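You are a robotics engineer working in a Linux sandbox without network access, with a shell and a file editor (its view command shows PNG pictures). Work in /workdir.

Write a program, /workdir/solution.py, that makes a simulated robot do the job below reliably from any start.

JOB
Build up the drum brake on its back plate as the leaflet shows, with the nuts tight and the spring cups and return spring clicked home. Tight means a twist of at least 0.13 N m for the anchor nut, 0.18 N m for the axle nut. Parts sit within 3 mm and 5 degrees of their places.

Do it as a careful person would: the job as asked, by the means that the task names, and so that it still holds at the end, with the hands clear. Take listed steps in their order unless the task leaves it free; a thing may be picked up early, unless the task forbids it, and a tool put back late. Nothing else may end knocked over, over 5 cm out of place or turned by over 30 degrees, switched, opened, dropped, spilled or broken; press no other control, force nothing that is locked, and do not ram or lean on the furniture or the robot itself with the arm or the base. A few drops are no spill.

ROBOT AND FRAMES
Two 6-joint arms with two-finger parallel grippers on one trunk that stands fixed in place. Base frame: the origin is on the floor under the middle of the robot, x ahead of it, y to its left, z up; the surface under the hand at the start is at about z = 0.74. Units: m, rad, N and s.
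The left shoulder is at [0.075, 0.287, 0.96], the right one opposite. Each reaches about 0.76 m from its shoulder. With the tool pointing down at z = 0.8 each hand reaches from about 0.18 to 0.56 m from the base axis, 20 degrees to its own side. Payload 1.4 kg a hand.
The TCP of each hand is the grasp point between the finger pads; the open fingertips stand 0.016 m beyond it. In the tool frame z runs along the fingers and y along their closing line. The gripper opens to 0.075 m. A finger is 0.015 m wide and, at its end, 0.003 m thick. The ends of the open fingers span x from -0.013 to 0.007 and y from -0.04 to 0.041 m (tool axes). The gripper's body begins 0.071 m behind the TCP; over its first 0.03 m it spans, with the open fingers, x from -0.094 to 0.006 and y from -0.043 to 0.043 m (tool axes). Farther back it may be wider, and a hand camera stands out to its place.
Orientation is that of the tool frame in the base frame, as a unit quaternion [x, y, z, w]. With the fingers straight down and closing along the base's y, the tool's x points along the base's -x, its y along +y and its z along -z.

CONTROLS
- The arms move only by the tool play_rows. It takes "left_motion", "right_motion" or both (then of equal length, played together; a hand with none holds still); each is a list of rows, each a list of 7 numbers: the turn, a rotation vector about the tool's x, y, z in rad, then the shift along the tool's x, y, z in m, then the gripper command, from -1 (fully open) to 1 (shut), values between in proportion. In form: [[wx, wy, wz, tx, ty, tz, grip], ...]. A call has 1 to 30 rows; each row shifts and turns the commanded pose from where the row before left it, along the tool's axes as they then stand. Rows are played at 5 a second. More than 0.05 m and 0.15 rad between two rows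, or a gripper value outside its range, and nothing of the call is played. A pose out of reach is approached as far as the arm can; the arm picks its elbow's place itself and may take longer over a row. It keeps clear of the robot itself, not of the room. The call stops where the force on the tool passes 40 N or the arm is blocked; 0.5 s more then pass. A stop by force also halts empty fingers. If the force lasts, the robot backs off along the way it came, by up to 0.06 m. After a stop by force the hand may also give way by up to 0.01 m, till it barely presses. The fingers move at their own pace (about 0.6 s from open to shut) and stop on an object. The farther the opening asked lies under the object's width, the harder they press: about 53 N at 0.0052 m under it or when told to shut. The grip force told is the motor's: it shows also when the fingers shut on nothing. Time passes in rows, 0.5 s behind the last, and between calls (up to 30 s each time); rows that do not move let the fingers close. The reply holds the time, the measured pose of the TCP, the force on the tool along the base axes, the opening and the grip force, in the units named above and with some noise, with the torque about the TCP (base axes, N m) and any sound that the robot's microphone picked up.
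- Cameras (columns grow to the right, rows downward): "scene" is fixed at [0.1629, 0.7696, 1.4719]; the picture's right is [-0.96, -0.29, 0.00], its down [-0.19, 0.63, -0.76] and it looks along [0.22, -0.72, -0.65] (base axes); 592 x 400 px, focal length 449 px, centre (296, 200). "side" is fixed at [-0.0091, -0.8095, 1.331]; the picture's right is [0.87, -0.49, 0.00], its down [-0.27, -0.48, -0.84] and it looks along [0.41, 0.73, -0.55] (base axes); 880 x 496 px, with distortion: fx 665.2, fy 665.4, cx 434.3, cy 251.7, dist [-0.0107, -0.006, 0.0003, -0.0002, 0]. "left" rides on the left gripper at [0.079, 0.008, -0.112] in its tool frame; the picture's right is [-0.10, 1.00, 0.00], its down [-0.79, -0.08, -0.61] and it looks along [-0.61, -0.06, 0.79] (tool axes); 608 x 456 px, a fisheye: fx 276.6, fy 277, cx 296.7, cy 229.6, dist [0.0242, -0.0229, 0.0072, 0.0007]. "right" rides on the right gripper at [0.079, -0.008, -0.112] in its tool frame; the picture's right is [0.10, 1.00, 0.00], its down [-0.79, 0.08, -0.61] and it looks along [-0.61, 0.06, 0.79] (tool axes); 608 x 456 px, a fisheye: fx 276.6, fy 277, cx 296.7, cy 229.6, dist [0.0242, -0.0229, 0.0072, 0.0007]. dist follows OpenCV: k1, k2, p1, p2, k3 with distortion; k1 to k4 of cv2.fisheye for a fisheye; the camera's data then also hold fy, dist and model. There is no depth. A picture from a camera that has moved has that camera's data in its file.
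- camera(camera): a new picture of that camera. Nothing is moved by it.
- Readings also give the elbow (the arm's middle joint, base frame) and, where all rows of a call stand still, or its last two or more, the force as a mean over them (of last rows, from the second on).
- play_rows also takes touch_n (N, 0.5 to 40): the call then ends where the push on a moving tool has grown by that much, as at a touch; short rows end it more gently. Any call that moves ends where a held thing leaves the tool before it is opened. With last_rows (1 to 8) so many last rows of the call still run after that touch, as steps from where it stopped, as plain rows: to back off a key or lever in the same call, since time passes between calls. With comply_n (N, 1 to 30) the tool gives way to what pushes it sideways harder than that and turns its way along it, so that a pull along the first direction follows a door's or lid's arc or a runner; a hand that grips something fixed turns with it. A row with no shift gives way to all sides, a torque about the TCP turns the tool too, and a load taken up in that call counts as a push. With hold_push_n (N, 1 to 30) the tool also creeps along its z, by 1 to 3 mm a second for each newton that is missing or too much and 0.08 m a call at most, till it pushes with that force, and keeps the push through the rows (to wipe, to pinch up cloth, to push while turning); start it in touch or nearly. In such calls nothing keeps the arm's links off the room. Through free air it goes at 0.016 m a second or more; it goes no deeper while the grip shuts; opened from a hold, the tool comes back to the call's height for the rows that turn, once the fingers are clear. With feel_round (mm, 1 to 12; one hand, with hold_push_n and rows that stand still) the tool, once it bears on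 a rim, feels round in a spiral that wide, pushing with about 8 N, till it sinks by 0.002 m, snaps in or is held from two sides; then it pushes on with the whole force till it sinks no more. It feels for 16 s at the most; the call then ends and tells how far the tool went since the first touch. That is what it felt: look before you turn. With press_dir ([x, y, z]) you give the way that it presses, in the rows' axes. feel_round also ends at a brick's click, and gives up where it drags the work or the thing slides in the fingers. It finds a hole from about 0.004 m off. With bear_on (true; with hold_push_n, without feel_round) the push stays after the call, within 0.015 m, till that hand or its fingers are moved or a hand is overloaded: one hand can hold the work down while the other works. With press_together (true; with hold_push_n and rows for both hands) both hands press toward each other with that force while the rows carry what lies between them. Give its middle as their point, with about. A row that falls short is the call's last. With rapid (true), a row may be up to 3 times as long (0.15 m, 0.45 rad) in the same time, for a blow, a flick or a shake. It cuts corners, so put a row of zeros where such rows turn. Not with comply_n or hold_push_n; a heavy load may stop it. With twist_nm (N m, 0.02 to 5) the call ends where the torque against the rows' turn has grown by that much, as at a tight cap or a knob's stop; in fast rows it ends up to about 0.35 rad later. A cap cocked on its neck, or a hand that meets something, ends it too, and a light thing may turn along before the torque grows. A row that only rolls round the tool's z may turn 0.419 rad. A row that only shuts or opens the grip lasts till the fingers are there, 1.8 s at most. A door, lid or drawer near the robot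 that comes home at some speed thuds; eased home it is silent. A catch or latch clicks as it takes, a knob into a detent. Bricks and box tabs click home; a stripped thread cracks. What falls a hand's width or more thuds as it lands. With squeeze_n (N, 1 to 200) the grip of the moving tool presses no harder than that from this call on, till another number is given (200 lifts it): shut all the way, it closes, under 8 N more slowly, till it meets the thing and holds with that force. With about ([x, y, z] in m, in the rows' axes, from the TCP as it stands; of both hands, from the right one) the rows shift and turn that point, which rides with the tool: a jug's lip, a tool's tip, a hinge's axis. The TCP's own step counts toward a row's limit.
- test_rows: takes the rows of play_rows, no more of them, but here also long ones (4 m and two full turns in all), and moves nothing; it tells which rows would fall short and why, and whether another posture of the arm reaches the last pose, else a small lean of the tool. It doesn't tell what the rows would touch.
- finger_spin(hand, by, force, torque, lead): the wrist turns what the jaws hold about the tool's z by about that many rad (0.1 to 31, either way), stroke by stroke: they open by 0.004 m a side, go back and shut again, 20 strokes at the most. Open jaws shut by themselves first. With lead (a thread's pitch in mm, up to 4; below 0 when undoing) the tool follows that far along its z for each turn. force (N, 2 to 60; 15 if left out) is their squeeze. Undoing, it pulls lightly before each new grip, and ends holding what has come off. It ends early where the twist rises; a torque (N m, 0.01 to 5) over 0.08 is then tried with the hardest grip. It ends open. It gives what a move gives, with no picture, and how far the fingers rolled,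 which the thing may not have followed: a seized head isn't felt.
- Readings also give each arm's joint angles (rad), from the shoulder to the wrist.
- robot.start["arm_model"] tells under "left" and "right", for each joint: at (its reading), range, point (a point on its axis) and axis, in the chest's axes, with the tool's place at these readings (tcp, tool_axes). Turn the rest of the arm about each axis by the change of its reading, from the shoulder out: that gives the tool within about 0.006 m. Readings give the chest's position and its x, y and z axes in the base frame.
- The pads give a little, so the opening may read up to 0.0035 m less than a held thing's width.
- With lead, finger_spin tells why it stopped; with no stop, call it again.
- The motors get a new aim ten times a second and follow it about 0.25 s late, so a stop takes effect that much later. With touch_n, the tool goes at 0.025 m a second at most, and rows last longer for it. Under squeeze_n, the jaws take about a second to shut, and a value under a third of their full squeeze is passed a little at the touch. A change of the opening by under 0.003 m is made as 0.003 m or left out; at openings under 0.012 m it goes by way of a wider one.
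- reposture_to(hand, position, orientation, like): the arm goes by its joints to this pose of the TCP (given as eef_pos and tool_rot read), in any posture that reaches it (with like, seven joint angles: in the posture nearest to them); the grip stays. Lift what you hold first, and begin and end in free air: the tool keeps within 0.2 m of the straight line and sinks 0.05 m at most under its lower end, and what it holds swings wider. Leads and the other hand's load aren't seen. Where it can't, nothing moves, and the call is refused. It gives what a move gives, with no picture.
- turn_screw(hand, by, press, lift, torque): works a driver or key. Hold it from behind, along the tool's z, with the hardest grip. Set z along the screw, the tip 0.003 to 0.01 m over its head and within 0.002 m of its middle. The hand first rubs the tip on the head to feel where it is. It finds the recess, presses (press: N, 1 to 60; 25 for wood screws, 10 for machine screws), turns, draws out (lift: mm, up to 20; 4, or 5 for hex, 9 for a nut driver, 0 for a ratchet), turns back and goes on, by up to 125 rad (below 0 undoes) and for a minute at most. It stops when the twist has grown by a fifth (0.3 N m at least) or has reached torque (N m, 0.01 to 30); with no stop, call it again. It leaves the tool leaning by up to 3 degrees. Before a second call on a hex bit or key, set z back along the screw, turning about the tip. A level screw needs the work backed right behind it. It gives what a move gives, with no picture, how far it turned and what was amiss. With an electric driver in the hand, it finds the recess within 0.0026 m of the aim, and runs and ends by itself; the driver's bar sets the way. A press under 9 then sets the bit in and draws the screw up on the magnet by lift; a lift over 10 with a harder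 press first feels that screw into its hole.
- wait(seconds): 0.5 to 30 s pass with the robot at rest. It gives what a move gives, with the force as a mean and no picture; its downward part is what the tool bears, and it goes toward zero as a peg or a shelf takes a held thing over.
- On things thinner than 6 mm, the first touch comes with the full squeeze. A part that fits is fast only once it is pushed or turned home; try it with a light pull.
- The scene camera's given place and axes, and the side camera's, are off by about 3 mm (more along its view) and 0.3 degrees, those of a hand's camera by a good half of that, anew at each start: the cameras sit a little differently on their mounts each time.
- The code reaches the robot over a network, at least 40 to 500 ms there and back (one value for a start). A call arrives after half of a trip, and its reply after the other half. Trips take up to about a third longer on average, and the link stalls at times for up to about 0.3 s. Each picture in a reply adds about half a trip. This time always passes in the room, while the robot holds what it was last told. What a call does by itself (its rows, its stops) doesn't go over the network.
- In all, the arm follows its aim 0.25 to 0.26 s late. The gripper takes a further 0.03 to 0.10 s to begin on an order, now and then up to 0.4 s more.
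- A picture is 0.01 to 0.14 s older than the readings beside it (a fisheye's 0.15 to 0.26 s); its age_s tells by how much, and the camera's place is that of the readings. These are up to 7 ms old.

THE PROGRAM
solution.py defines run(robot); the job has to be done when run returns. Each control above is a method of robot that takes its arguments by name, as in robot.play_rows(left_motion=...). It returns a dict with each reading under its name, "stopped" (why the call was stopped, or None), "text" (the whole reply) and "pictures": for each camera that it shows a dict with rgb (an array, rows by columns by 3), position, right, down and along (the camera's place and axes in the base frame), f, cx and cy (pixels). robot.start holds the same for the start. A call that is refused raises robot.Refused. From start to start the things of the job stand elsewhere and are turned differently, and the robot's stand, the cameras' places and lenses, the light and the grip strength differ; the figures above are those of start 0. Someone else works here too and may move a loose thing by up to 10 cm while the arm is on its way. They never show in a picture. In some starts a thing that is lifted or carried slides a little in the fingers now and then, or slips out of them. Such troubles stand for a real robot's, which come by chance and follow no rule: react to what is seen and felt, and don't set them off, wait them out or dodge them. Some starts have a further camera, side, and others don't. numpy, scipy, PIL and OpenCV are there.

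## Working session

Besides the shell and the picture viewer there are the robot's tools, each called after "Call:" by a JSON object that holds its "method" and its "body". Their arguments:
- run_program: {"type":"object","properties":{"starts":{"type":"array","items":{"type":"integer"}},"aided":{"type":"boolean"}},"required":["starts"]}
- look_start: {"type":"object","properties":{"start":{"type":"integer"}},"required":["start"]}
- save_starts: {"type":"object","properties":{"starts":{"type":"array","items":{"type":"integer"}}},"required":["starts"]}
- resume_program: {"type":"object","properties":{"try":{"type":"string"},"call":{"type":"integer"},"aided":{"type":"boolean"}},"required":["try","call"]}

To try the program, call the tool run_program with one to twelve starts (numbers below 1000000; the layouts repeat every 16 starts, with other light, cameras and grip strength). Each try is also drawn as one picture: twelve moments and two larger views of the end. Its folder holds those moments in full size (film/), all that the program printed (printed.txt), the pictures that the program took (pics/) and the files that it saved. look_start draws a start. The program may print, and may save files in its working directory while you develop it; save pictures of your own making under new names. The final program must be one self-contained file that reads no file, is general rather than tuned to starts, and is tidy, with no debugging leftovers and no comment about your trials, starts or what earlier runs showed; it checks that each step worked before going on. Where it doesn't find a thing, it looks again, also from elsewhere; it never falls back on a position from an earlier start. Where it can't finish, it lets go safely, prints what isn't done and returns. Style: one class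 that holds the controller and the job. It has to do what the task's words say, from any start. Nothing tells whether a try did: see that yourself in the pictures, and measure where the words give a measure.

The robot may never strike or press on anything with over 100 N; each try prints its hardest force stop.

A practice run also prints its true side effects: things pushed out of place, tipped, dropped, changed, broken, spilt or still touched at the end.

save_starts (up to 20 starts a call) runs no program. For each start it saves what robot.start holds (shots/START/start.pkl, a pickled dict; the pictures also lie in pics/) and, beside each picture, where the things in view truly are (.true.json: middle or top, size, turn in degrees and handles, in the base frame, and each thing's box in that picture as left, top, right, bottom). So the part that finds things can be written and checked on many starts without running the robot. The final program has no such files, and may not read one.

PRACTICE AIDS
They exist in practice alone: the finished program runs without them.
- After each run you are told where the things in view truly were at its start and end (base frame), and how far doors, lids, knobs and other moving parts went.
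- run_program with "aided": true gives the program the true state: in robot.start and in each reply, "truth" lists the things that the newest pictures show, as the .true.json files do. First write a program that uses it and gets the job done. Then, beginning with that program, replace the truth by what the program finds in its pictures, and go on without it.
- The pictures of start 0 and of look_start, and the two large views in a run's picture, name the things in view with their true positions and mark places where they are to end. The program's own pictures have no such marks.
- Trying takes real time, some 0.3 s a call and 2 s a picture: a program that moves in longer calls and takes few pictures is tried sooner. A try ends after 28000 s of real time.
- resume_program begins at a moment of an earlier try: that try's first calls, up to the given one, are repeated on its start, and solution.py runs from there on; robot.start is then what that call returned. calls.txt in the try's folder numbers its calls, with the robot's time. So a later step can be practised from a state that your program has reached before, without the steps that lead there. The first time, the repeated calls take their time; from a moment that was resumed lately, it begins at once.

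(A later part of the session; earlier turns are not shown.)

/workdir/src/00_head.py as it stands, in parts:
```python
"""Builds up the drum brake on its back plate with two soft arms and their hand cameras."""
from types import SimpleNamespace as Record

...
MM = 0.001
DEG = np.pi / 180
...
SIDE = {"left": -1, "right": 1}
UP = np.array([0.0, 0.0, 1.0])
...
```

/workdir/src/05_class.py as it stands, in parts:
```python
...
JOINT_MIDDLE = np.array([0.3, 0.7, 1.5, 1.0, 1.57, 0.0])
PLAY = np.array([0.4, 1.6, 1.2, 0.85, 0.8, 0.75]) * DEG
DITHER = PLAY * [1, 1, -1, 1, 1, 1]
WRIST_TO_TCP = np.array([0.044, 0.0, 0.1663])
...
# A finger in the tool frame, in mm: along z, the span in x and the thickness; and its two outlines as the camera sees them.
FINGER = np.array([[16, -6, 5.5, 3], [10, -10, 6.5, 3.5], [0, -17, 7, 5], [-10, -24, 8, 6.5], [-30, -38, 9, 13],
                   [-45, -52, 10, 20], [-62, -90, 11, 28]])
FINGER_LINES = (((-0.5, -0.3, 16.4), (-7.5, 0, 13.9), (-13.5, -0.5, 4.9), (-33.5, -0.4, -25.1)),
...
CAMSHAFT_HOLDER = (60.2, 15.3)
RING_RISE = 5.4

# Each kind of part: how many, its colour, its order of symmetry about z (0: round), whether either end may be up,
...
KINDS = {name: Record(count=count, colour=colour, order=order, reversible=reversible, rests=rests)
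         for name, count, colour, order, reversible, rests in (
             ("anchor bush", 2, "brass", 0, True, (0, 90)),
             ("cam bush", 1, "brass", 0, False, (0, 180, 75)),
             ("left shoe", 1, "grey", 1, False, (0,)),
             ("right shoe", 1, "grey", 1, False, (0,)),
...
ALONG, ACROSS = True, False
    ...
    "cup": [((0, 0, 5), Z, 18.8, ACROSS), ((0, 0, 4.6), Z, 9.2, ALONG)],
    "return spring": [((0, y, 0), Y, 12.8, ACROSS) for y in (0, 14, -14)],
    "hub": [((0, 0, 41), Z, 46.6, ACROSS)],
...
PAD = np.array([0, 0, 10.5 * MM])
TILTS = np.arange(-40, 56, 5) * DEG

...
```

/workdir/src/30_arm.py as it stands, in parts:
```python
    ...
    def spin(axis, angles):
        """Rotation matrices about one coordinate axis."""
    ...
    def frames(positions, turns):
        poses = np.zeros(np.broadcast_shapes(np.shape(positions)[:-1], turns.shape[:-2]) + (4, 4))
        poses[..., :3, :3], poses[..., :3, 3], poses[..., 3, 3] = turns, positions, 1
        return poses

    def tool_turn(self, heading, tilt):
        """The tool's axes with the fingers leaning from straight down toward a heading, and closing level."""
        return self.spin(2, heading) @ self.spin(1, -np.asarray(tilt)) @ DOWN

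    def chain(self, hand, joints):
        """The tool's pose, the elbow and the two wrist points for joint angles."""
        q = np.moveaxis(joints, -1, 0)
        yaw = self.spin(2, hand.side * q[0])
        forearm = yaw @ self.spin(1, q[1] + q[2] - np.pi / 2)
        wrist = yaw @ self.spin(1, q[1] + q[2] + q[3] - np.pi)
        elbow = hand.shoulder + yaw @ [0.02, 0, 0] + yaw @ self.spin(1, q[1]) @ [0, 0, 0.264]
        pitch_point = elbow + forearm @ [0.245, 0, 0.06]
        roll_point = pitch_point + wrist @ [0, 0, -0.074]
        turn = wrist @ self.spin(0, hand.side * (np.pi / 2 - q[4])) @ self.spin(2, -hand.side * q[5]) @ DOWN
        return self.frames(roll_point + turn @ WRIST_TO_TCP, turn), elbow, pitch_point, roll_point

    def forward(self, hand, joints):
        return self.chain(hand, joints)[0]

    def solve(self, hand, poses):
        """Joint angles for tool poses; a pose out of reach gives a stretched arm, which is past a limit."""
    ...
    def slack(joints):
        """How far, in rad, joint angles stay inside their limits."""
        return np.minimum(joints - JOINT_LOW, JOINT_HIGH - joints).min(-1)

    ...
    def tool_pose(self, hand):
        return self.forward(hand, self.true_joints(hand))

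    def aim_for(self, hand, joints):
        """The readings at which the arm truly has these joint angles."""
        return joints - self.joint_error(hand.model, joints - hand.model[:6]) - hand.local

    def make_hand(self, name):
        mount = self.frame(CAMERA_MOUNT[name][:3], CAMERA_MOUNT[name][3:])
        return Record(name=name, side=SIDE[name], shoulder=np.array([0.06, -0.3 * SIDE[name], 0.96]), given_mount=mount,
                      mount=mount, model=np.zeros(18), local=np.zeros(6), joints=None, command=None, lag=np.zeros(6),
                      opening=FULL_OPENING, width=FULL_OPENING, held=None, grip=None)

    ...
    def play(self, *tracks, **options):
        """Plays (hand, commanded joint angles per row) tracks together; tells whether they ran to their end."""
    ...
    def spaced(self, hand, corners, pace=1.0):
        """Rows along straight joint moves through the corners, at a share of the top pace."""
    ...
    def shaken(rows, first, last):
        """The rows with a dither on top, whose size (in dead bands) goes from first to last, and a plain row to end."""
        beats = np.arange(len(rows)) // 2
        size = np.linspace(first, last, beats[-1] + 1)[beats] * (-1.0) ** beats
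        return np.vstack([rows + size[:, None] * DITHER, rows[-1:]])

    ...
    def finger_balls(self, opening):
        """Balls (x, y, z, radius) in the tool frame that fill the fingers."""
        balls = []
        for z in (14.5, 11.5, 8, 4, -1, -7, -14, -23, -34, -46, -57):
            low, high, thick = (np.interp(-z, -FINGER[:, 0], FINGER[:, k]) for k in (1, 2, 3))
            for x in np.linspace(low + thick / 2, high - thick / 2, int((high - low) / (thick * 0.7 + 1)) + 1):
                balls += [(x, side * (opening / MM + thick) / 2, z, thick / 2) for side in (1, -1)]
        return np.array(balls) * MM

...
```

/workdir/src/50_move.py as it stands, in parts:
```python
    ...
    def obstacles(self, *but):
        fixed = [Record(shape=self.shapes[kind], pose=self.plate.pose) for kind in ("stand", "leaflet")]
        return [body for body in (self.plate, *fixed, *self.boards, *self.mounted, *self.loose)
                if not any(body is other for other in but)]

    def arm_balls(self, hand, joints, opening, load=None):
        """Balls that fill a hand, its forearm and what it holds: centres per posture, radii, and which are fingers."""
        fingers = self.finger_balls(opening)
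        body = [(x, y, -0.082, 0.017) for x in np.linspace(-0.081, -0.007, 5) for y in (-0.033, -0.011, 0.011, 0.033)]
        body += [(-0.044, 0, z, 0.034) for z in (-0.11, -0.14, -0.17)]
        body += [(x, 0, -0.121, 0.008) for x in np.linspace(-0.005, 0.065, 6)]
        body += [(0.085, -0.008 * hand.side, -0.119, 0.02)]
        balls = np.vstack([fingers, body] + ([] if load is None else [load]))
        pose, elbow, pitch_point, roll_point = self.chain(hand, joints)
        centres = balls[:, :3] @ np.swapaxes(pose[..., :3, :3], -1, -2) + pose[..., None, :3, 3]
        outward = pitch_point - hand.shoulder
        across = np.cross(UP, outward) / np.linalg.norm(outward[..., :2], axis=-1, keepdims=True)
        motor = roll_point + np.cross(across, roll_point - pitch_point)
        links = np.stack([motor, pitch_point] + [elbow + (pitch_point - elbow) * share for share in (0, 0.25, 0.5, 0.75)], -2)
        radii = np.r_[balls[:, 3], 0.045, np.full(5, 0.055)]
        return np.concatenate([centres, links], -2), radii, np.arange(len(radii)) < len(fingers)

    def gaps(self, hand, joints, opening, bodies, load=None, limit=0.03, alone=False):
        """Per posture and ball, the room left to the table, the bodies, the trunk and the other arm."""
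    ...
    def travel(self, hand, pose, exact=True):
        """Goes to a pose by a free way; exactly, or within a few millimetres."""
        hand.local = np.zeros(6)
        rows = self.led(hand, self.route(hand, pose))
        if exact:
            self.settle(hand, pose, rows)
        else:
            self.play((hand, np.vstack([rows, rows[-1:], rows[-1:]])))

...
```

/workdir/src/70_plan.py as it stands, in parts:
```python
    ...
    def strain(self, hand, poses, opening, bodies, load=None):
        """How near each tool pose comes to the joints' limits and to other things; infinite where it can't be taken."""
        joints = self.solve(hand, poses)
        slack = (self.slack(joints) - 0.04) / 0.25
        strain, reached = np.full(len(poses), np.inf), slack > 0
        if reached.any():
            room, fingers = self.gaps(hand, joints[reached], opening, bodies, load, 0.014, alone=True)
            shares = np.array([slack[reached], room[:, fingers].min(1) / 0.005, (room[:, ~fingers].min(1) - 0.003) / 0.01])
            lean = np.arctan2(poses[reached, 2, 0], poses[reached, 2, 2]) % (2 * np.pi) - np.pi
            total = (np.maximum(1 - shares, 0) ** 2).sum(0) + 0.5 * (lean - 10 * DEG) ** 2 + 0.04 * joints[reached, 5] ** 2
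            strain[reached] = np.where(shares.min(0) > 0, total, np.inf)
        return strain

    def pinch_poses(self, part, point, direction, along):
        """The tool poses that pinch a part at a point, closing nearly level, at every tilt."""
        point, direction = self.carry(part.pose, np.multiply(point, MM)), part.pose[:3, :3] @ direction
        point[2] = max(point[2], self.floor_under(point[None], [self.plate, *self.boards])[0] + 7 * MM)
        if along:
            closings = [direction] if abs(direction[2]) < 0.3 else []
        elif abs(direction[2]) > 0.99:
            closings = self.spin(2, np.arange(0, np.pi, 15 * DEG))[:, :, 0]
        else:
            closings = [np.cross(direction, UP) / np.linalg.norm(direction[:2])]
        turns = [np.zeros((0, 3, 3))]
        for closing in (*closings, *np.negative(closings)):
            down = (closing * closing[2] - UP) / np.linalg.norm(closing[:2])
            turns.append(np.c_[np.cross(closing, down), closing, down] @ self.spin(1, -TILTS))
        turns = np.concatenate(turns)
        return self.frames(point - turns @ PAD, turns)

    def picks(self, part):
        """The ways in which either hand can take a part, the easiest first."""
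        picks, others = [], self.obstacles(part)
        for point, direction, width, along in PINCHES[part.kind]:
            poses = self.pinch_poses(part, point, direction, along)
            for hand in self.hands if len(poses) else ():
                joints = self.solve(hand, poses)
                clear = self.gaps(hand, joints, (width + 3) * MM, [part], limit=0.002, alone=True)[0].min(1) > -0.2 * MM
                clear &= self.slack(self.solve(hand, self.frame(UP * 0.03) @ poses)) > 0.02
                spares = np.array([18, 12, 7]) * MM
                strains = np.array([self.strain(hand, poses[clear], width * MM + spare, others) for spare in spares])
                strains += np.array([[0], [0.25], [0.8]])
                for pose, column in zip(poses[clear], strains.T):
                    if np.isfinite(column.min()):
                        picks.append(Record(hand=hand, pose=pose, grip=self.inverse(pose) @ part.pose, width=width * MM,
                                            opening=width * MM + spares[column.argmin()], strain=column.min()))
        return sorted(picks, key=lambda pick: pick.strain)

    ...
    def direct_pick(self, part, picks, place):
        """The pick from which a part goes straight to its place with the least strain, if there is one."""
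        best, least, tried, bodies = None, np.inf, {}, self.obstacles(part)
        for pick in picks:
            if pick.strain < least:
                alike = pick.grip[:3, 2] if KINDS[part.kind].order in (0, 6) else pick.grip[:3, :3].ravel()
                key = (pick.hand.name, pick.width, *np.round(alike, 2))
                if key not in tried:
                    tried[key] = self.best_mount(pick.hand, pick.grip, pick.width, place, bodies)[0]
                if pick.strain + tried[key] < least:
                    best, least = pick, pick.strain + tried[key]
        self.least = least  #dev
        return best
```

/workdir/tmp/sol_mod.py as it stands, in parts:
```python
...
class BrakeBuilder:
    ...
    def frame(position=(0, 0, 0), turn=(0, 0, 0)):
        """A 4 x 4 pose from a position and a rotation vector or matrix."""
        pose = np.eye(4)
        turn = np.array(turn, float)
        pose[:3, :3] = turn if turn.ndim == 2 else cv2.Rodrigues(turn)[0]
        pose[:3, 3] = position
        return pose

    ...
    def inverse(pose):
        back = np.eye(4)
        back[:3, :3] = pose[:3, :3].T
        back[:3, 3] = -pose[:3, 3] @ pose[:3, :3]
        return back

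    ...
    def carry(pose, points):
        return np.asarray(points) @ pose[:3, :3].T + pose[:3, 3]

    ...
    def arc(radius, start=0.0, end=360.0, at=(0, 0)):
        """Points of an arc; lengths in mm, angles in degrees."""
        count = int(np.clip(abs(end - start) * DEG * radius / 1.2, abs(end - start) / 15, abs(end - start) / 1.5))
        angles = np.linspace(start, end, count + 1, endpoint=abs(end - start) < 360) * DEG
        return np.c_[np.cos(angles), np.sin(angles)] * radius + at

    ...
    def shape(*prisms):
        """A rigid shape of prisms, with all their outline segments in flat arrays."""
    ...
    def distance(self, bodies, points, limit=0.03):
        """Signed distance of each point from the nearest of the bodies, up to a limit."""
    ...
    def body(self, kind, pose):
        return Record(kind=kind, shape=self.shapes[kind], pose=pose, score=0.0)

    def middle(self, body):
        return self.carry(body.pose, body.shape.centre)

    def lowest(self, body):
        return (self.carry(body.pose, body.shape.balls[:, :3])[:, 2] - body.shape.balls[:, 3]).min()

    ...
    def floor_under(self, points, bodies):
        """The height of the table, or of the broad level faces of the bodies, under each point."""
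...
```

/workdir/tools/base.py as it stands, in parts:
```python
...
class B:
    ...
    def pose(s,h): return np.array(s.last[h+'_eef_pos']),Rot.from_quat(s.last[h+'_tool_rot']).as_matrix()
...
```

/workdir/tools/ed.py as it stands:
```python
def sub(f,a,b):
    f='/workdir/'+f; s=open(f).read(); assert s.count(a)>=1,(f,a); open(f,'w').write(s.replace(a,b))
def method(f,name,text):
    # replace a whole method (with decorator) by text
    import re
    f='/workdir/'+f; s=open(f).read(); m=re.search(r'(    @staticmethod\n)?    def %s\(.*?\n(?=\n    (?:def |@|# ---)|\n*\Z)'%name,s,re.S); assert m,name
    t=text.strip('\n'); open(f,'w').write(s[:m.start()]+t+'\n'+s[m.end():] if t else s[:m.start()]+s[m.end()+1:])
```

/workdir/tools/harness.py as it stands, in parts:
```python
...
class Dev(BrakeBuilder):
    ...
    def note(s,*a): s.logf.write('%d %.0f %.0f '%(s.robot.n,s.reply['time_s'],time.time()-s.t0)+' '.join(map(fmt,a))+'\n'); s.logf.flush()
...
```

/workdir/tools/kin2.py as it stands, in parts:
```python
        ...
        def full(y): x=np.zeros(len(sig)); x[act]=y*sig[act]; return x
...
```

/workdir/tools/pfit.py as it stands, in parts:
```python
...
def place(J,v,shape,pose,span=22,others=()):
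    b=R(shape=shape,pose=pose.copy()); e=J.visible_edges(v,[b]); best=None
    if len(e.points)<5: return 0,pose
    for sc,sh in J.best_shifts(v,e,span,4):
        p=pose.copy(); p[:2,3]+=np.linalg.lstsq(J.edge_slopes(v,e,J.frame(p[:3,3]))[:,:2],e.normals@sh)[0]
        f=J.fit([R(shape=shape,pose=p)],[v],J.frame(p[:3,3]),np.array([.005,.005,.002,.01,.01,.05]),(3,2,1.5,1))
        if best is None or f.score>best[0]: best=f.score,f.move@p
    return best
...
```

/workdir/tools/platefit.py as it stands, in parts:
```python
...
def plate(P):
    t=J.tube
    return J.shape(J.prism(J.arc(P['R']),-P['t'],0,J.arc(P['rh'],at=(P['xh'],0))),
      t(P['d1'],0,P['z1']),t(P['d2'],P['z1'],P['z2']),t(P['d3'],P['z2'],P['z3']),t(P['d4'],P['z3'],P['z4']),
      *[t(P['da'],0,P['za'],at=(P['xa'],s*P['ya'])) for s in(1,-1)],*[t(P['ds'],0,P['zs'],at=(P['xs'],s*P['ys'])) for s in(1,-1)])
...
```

```bash
cd /workdir; export OMP_NUM_THREADS=1 OPENBLAS_NUM_THREADS=1
python - <<'E'
import sys; sys.path.insert(0,'tools')
from ed import *
sub('src/05_class.py','''PLAY = np.array([0.4, 1.6, 1.2, 0.85, 0.8, 0.75]) * DEG
DITHER = PLAY * [1, 1, -1, 1, 1, 1]''','''PLAY = np.array([0.45, 1.5, 0.9, 0.8, 0.8, 0.8]) * DEG
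DITHER = np.array([0.55, 1.7, -1.25, 0.85, 0.85, 0.9]) * DEG''')
sub('src/05_class.py','''FINGER = np.array([[16, -6, 5.5, 3], [10, -10, 6.5, 3.5], [0, -17, 7, 5], [-10, -24, 8, 6.5], [-30, -38, 9, 13],
                   [-45, -52, 10, 20], [-62, -90, 11, 28]])''','''FINGER = np.array([[16, -6, 5.5, 3], [10, -10, 6.5, 3.5], [0, -17, 7, 5], [-10, -24, 8, 6.5], [-30, -38, 9, 13],
                   [-45, -52, 10, 20], [-62, -90, 11, 28]])''')
sub('src/05_class.py','TILTS = np.arange(-40, 56, 5) * DEG','TILTS = np.arange(-40, 61, 5) * DEG')
sub('src/05_class.py','''[((0, y, 0), Y, 12.8, ACROSS) for y in (0, 14, -14)]''','''[((0, y, 0), Y, 12.8, ACROSS) for y in (0, 16, -16, 30, -30)]''')
sub('src/05_class.py','''RING_RISE = 5.4
''','''SPRING_BLOCKS = (-138.4, 0, 16)
RING_RISE = 5.4
''')
sub('src/30_arm.py','''            for x in np.linspace(low + thick / 2, high - thick / 2, int''','''            for x in np.linspace(low + thick / 2, min(high, 6) - thick / 2, int''')
method('src/30_arm.py','settle','''
    def settle(self, hand, pose, tolerance=2.5 * MM, lead=None):
        """Goes to a pose in free air and shakes the friction out of the joints, again if it rests too far off."""
        goal = self.aim_for(hand, self.solve(hand, pose))
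        lead = self.spaced(hand, [hand.command, goal], 0.5) if lead is None else lead
        for size in (1.45, 1.35, 1.35, 1.6):
            if not self.play((hand, np.vstack([lead, self.shaken(np.tile(goal, (14, 1)), size, 0.65)]))):
                return
            hand.command = goal + 0.75 * (hand.joints - goal)
            hand.lag, lead = (hand.command - hand.joints) / PLAY, goal[None]
            miss = self.carry(self.tool_pose(hand), PAD) - self.carry(pose, PAD)
            self.note("settle", hand.name, (hand.joints - goal) / DEG, miss / MM)  #dev
            if np.linalg.norm(miss * [1, 1, 0.7]) < tolerance:
                return
''')
sub('src/50_move.py','self.settle(hand, pose, rows)','self.settle(hand, pose, lead=rows)')
sub('src/50_move.py','''        body = [(x, y, -0.082, 0.017) for x in np.linspace(-0.081, -0.007, 5) for y in (-0.033, -0.011, 0.011, 0.033)]
        body += [(-0.044, 0, z, 0.034) for z in (-0.11, -0.14, -0.17)]
        body += [(x, 0, -0.121, 0.008) for x in np.linspace(-0.005, 0.065, 6)]
        body += [(0.085, -0.008 * hand.side, -0.119, 0.02)]
        balls = np.vstack([fingers, body] + ([] if load is None else [load]))
''','''        balls = np.vstack([fingers, hand.balls] + ([] if load is None else [load]))
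''')
sub('src/30_arm.py','''        return Record(name=name, side=SIDE[name],''','''        side = -8 * SIDE[name]
        balls = [(x, y, -77, 14) for x in np.linspace(-81, -8, 5) for y in (-30, -10, 10, 30)]
        balls += [(1, y, z, 4.5) for y in np.linspace(-39, 39, 9) for z in (-68, -86)]
        balls += [(x, y, -68, 4.5) for x in np.linspace(-90, -9, 9) for y in (-39, 39)]
        balls += [(-44, 0, z, 32) for z in (-105, -128, -150, -175)] + [(x, side, -124, 4.5) for x in np.linspace(-10, 70, 11)]
        balls += [(87, side, -122, 14)] + [(87 + x, side + y, z - 122, 6) for x, z in ((11, -2), (2, 11)) for y in (-8, 8)]
        return Record(balls=np.array(balls) * MM, name=name, side=SIDE[name],''')
sub('src/70_plan.py','(room[:, ~fingers].min(1) - 0.003) / 0.01]','(room[:, ~fingers].min(1) - 0.0015) / 0.01]')
sub('src/70_plan.py','''+ 0.5 * (lean - 10 * DEG) ** 2 + 0.04 * joints[reached, 5] ** 2
''','''+ 0.5 * (lean - 10 * DEG) ** 2 + 0.04 * joints[reached, 5] ** 2
            total += 2 * poses[reached, 2, 1] ** 2
''')
sub('src/70_plan.py','''            closings = [np.cross(direction, UP) / np.linalg.norm(direction[:2])]
''','''            level = np.cross(direction, UP) / np.linalg.norm(direction[:2])
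            leans = np.arange(-36, 37, 12) * DEG if part.kind == "return spring" else [0]
            closings = [level * np.cos(lean) + np.cross(direction, level) * np.sin(lean) for lean in leans]
''')
sub('src/70_plan.py','''            for hand in self.hands if len(poses) else ():
                joints = self.solve(hand, poses)
                clear = self.gaps(hand, joints, (width + 3) * MM, [part], limit=0.002, alone=True)[0].min(1) > -0.2 * MM
                clear &= self.slack(self.solve(hand, self.frame(UP * 0.03) @ poses)) > 0.02
''','''            fingers = self.finger_balls((width + 3) * MM)
            centres = fingers[:, :3] @ np.swapaxes(poses[:, :3, :3], 1, 2) + poses[:, None, :3, 3]
            poses = poses[(self.distance([part], centres, 0.015) - fingers[:, 3]).min(1) > 0] if len(poses) else poses
            for hand in self.hands if len(poses) else ():
                clear = self.slack(self.solve(hand, self.frame(UP * 0.03) @ poses)) > 0.02
''')
sub('src/70_plan.py','''key = (pick.hand.name, pick.width, *np.round(alike, 2))''','''key = (pick.hand.name, pick.width, *np.round(alike, 2), *np.round(pick.grip[:3, 3], 3))''')
open('src/70_plan.py','a').write('''
    def free_spots(self, part):
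        """Level places on the boards and between them that have room for a small part."""
        x, y = np.meshgrid(np.arange(-0.14, 0.141, 0.02), np.arange(-0.38, 0.381, 0.02))
        spots = self.carry(self.plate.pose, np.c_[x.ravel(), y.ravel(), np.zeros(x.size)])
        spots[:, 2] = self.floor_under(spots, [self.plate, *self.boards])
        disc = np.vstack([self.arc(radius)[::step] for radius, step in ((1, 9), (12, 4), (24, 3))]) * MM
        around = spots[:, None] + np.c_[disc, np.full(len(disc), 11 * MM)]
        level = np.ptp(self.floor_under(around, [self.plate, *self.boards]), axis=1) < 2 * MM
        roomy = self.distance(self.obstacles(part), around, 0.01).min(1) > 9 * MM
        return spots[level & roomy & (spots[:, 2] < self.plate.pose[2, 3] - 0.02)]

    def resting(self, kind, turn):
        """The tilt into which a part drops from a turn on level ground, and the angle that it drops through."""
        traits = KINDS[kind]
        tilt = np.arccos(np.clip(abs(turn[2, 2]) if traits.reversible else turn[2, 2], -1, 1)) / DEG
        rest = min(traits.rests, key=lambda rest: abs(rest - tilt))
        askew = abs(np.arcsin(turn[2, 1])) / DEG if traits.order in (1, 2) else 0
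        return rest, max(abs(rest - tilt) * (3 if kind == "camshaft" and rest == 0 else 1), askew)

    def set_downs(self, part, picks, place):
        """Ways to pick a part and put it down nearer upright, or handier for mounting; the most promising first."""
        spots, bodies, options = self.free_spots(part), self.obstacles(part), {}
        for pick in picks:
            for tilt in TILTS if abs(pick.pose[2, 1]) < 0.1 else ():
                rest, fall = self.resting(part.kind, self.tool_turn(0, tilt) @ pick.grip[:3, :3])
                cost = pick.strain + (fall / 12) ** 2 + max(abs(tilt - 5 * DEG) / DEG - 35, 0) / 8
                if fall < 24:
                    options.setdefault((rest, pick.hand.name), []).append((cost, pick, tilt))
        nearest = min(self.hands, key=lambda hand: np.linalg.norm(hand.shoulder - place.pose[:3, 3]))
        for (rest, _), entries in sorted(options.items(), key=lambda item: item[0][0] + min(entry[0] for entry in item[1])):
            for _, pick, tilt in sorted(entries, key=lambda entry: entry[0])[:3]:
                offsets = spots[:, :2] - pick.hand.shoulder[:2]
                headings = np.arctan2(offsets[:, 1], offsets[:, 0])[:, None] + np.arange(-90, 91, 30) * DEG
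                held = self.body(part.kind, self.frame(turn=self.tool_turn(0, tilt)) @ pick.grip)
                stood = self.frame((*-self.middle(held)[:2], -self.lowest(held)), self.tool_turn(0, tilt))
                poses = (self.frames(spots[:, None], self.spin(2, headings)) @ stood).reshape(-1, 4, 4)
                reach = np.linalg.norm(poses[:, :2, 3] - nearest.shoulder[:2], axis=1)
                strains = self.strain(pick.hand, self.frame(UP * 2 * MM) @ poses, pick.width + 10 * MM, bodies)
                strains += np.abs(reach - 0.36) * 6
                chosen = []
                for index in np.argsort(strains)[:min(np.isfinite(strains).sum(), 60)]:
                    laid = self.body(part.kind, poses[index] @ pick.grip)
                    outline = self.carry(laid.pose, laid.shape.balls[::4, :3]) * [1, 1, 0] + UP * (self.lowest(laid) + 11 * MM)
                    fresh = all(np.abs(poses[index] - other).max() > 0.07 for other in chosen)
                    if fresh and len(chosen) < 3 and self.distance(bodies, outline, 0.01).min() > 9 * MM:
                        chosen.append(poses[index])
                        yield pick, laid.pose, self.settled(laid, rest)

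    def settled(self, part, rest):
        """A part after it has dropped into a rest tilt."""
        axis = part.pose[:3, 2] * (np.sign(part.pose[2, 2] + 1e-9) if KINDS[part.kind].reversible else 1)
        hinge = np.cross(UP, axis) / (np.linalg.norm(axis[:2]) + 1e-9)
        turn = self.frame(turn=hinge * (rest * DEG - np.arccos(np.clip(axis[2], -1, 1))))[:3, :3] @ part.pose[:3, :3]
        return self.laid(part.kind, turn, self.middle(part), self.lowest(part))

    def hangings(self, part, picks):
        """Ways to lay the return spring across its two blocks, where it rolls upright by itself."""
        hung = self.body(part.kind, self.boards[0].pose @ self.frame(np.add(SPRING_BLOCKS, (0, 0, 1.05 - RING_RISE)) * MM))
        rolls = np.arange(-100, 101, 10) * DEG
        rises = (RING_RISE * (1 - np.cos(rolls) + np.abs(np.sin(rolls)))) * MM
        seats = hung.pose @ self.frames(np.c_[-RING_RISE * MM * np.sin(rolls), 0 * rolls, rises], self.spin(1, rolls))
        seats = np.concatenate([seats, seats @ self.frame(turn=(0, 0, np.pi))])
        options = []
        for pick in picks[:60]:
            strains = self.strain(pick.hand, seats @ self.inverse(pick.grip), pick.width + 10 * MM, self.obstacles(part))
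            strains += pick.strain + np.tile(rolls, 2) ** 2
            options.append((strains.min(), pick, seats[strains.argmin()]))
        for strain, pick, seat in sorted(options, key=lambda option: option[0])[:1]:
            if np.isfinite(strain):
                yield pick, seat, hung

    def plan(self, part, place, detours):
        """The first pick on a way to mount a part, and where to put it down in between (None: nowhere)."""
        picks = self.picks(part)
        pick = self.direct_pick(part, picks, place)
        if pick or not detours:
            return pick, None
        moves = self.set_downs(part, picks, place)
        if part.kind == "return spring":
            moves = chain(self.hangings(part, picks), (move for move in moves if move[2].pose[2, 2] < 0.9))
        loose = self.loose
        for pick, seat, result in islice(moves, 12 // detours):
            self.loose = [body for body in loose if body is not part]
            onward = self.plan(result, place, detours - 1)[0]
            self.loose = loose
            if onward:
                return pick, seat
        return None, None
''')
sub('src/00_head.py','from types','from itertools import chain, islice\nfrom types')
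sub('src/30_arm.py','def chain(','def linkage('); sub('src/30_arm.py','self.chain(','self.linkage('); sub('src/50_move.py','self.chain(','self.linkage(')
E
time python tmp/t21.py 2>/dev/null | grep -v "anchor\|steady\|cup\|washer\|axle\|link\|hub"
```

```text
2 [ 0.458 -0.029  0.789]
   cam bush       [  0.7  28.    8.   30.  -15. ] [ 0.6 28.   8.  20.  30. ]
   left shoe      [ 0.   7.5  0.  10.  -7.3] [ 0.1  7.5  0.  25.   4.7]
   right shoe     [ 0.1  7.5  0.  35.  -7.3] [ 0.   7.5  0.  10.   4.7]
   camshaft       [  0.2  42.    0.   45.  -91.3] [ 0.1 42.   0.  30.  88.7]
   roller         [  0.3  20.7   2.   40.  -90. ] [ 0.3 20.7  2.  35.  90. ]
   roller         [  0.4  20.7   2.   45.  -90. ] [ 0.3 20.7  2.  30.  90. ]
   return spring  [  0.1  12.8   0.   35.  -91.3] [ 0.3 12.8  0.  25.  88.7]
4 [ 0.599 -0.073  0.793]
   cam bush       [inf] [ 1.3 28.  10.  55.  60. ]
   left shoe      [ 0.1  7.5  0.  35.  -5.8] [ 0.1  7.5  0.  40.   6.2]
   right shoe     [inf] [ 0.   7.5  0.  20.  -5.8]
   camshaft       [inf] [inf]
   roller         [  1.7  20.7   8.   60.  -45. ] [inf]
   roller         [inf] [ 1.  20.7  8.  55.  60. ]
   return spring  [  2.1  12.8   0.   54.  -89.8] [ 0.6 12.8  0.  45.6 90.2]
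7 [ 0.502 -0.085  0.792]
   cam bush       [  0.8  28.   10.   45.  -60. ] [ 0.6 28.   8.  25.  15. ]
   left shoe      [ 0.   7.5  0.  15.  -1. ] [ 0.   7.5  0.  20.   5. ]
   right shoe     [ 0.4  7.5  0.  60.  -7. ] [ 0.   7.5  0.  10.   5. ]
   camshaft       [inf] [ 0.3 42.   0.  50.  89. ]
   roller         [  0.5  20.7   0.   50.  -75. ] [ 0.5 20.7  4.  35.  75. ]
   roller         [  0.9  20.7   6.   55.  -75. ] [ 0.5 20.7  2.  55.  90. ]
   return spring  [  0.4  12.8   0.   50.  -91. ] [ 0.3 12.8  0.  25.  89. ]
13 [ 0.566 -0.038  0.791]
   cam bush       [  1.3  28.   10.   55.  -60. ] [ 0.9 28.  10.  50.  60. ]
   left shoe      [ 0.   7.5  0.  20.   4.9] [ 0.1  7.5  0.  40.   4.9]
   right shoe     [ 0.3  7.5  0.  55.  -7.1] [ 0.   7.5  0.  15.  -1.1]
   camshaft       [inf] [ 1.4 18.6 10.  45.  -1.1]
   roller         [  0.8  20.7   8.   55.  -60. ] [ 1.2 20.7  8.  50.  60. ]
   roller         [inf] [ 0.7 20.7  2.  60.  75. ]
   return spring  [  0.6  12.8   0.   45.6 -91.1] [ 0.4 12.8  0.  51.  88.9]
real	0m55.245s
user	0m55.120s
sys	0m0.064s
```

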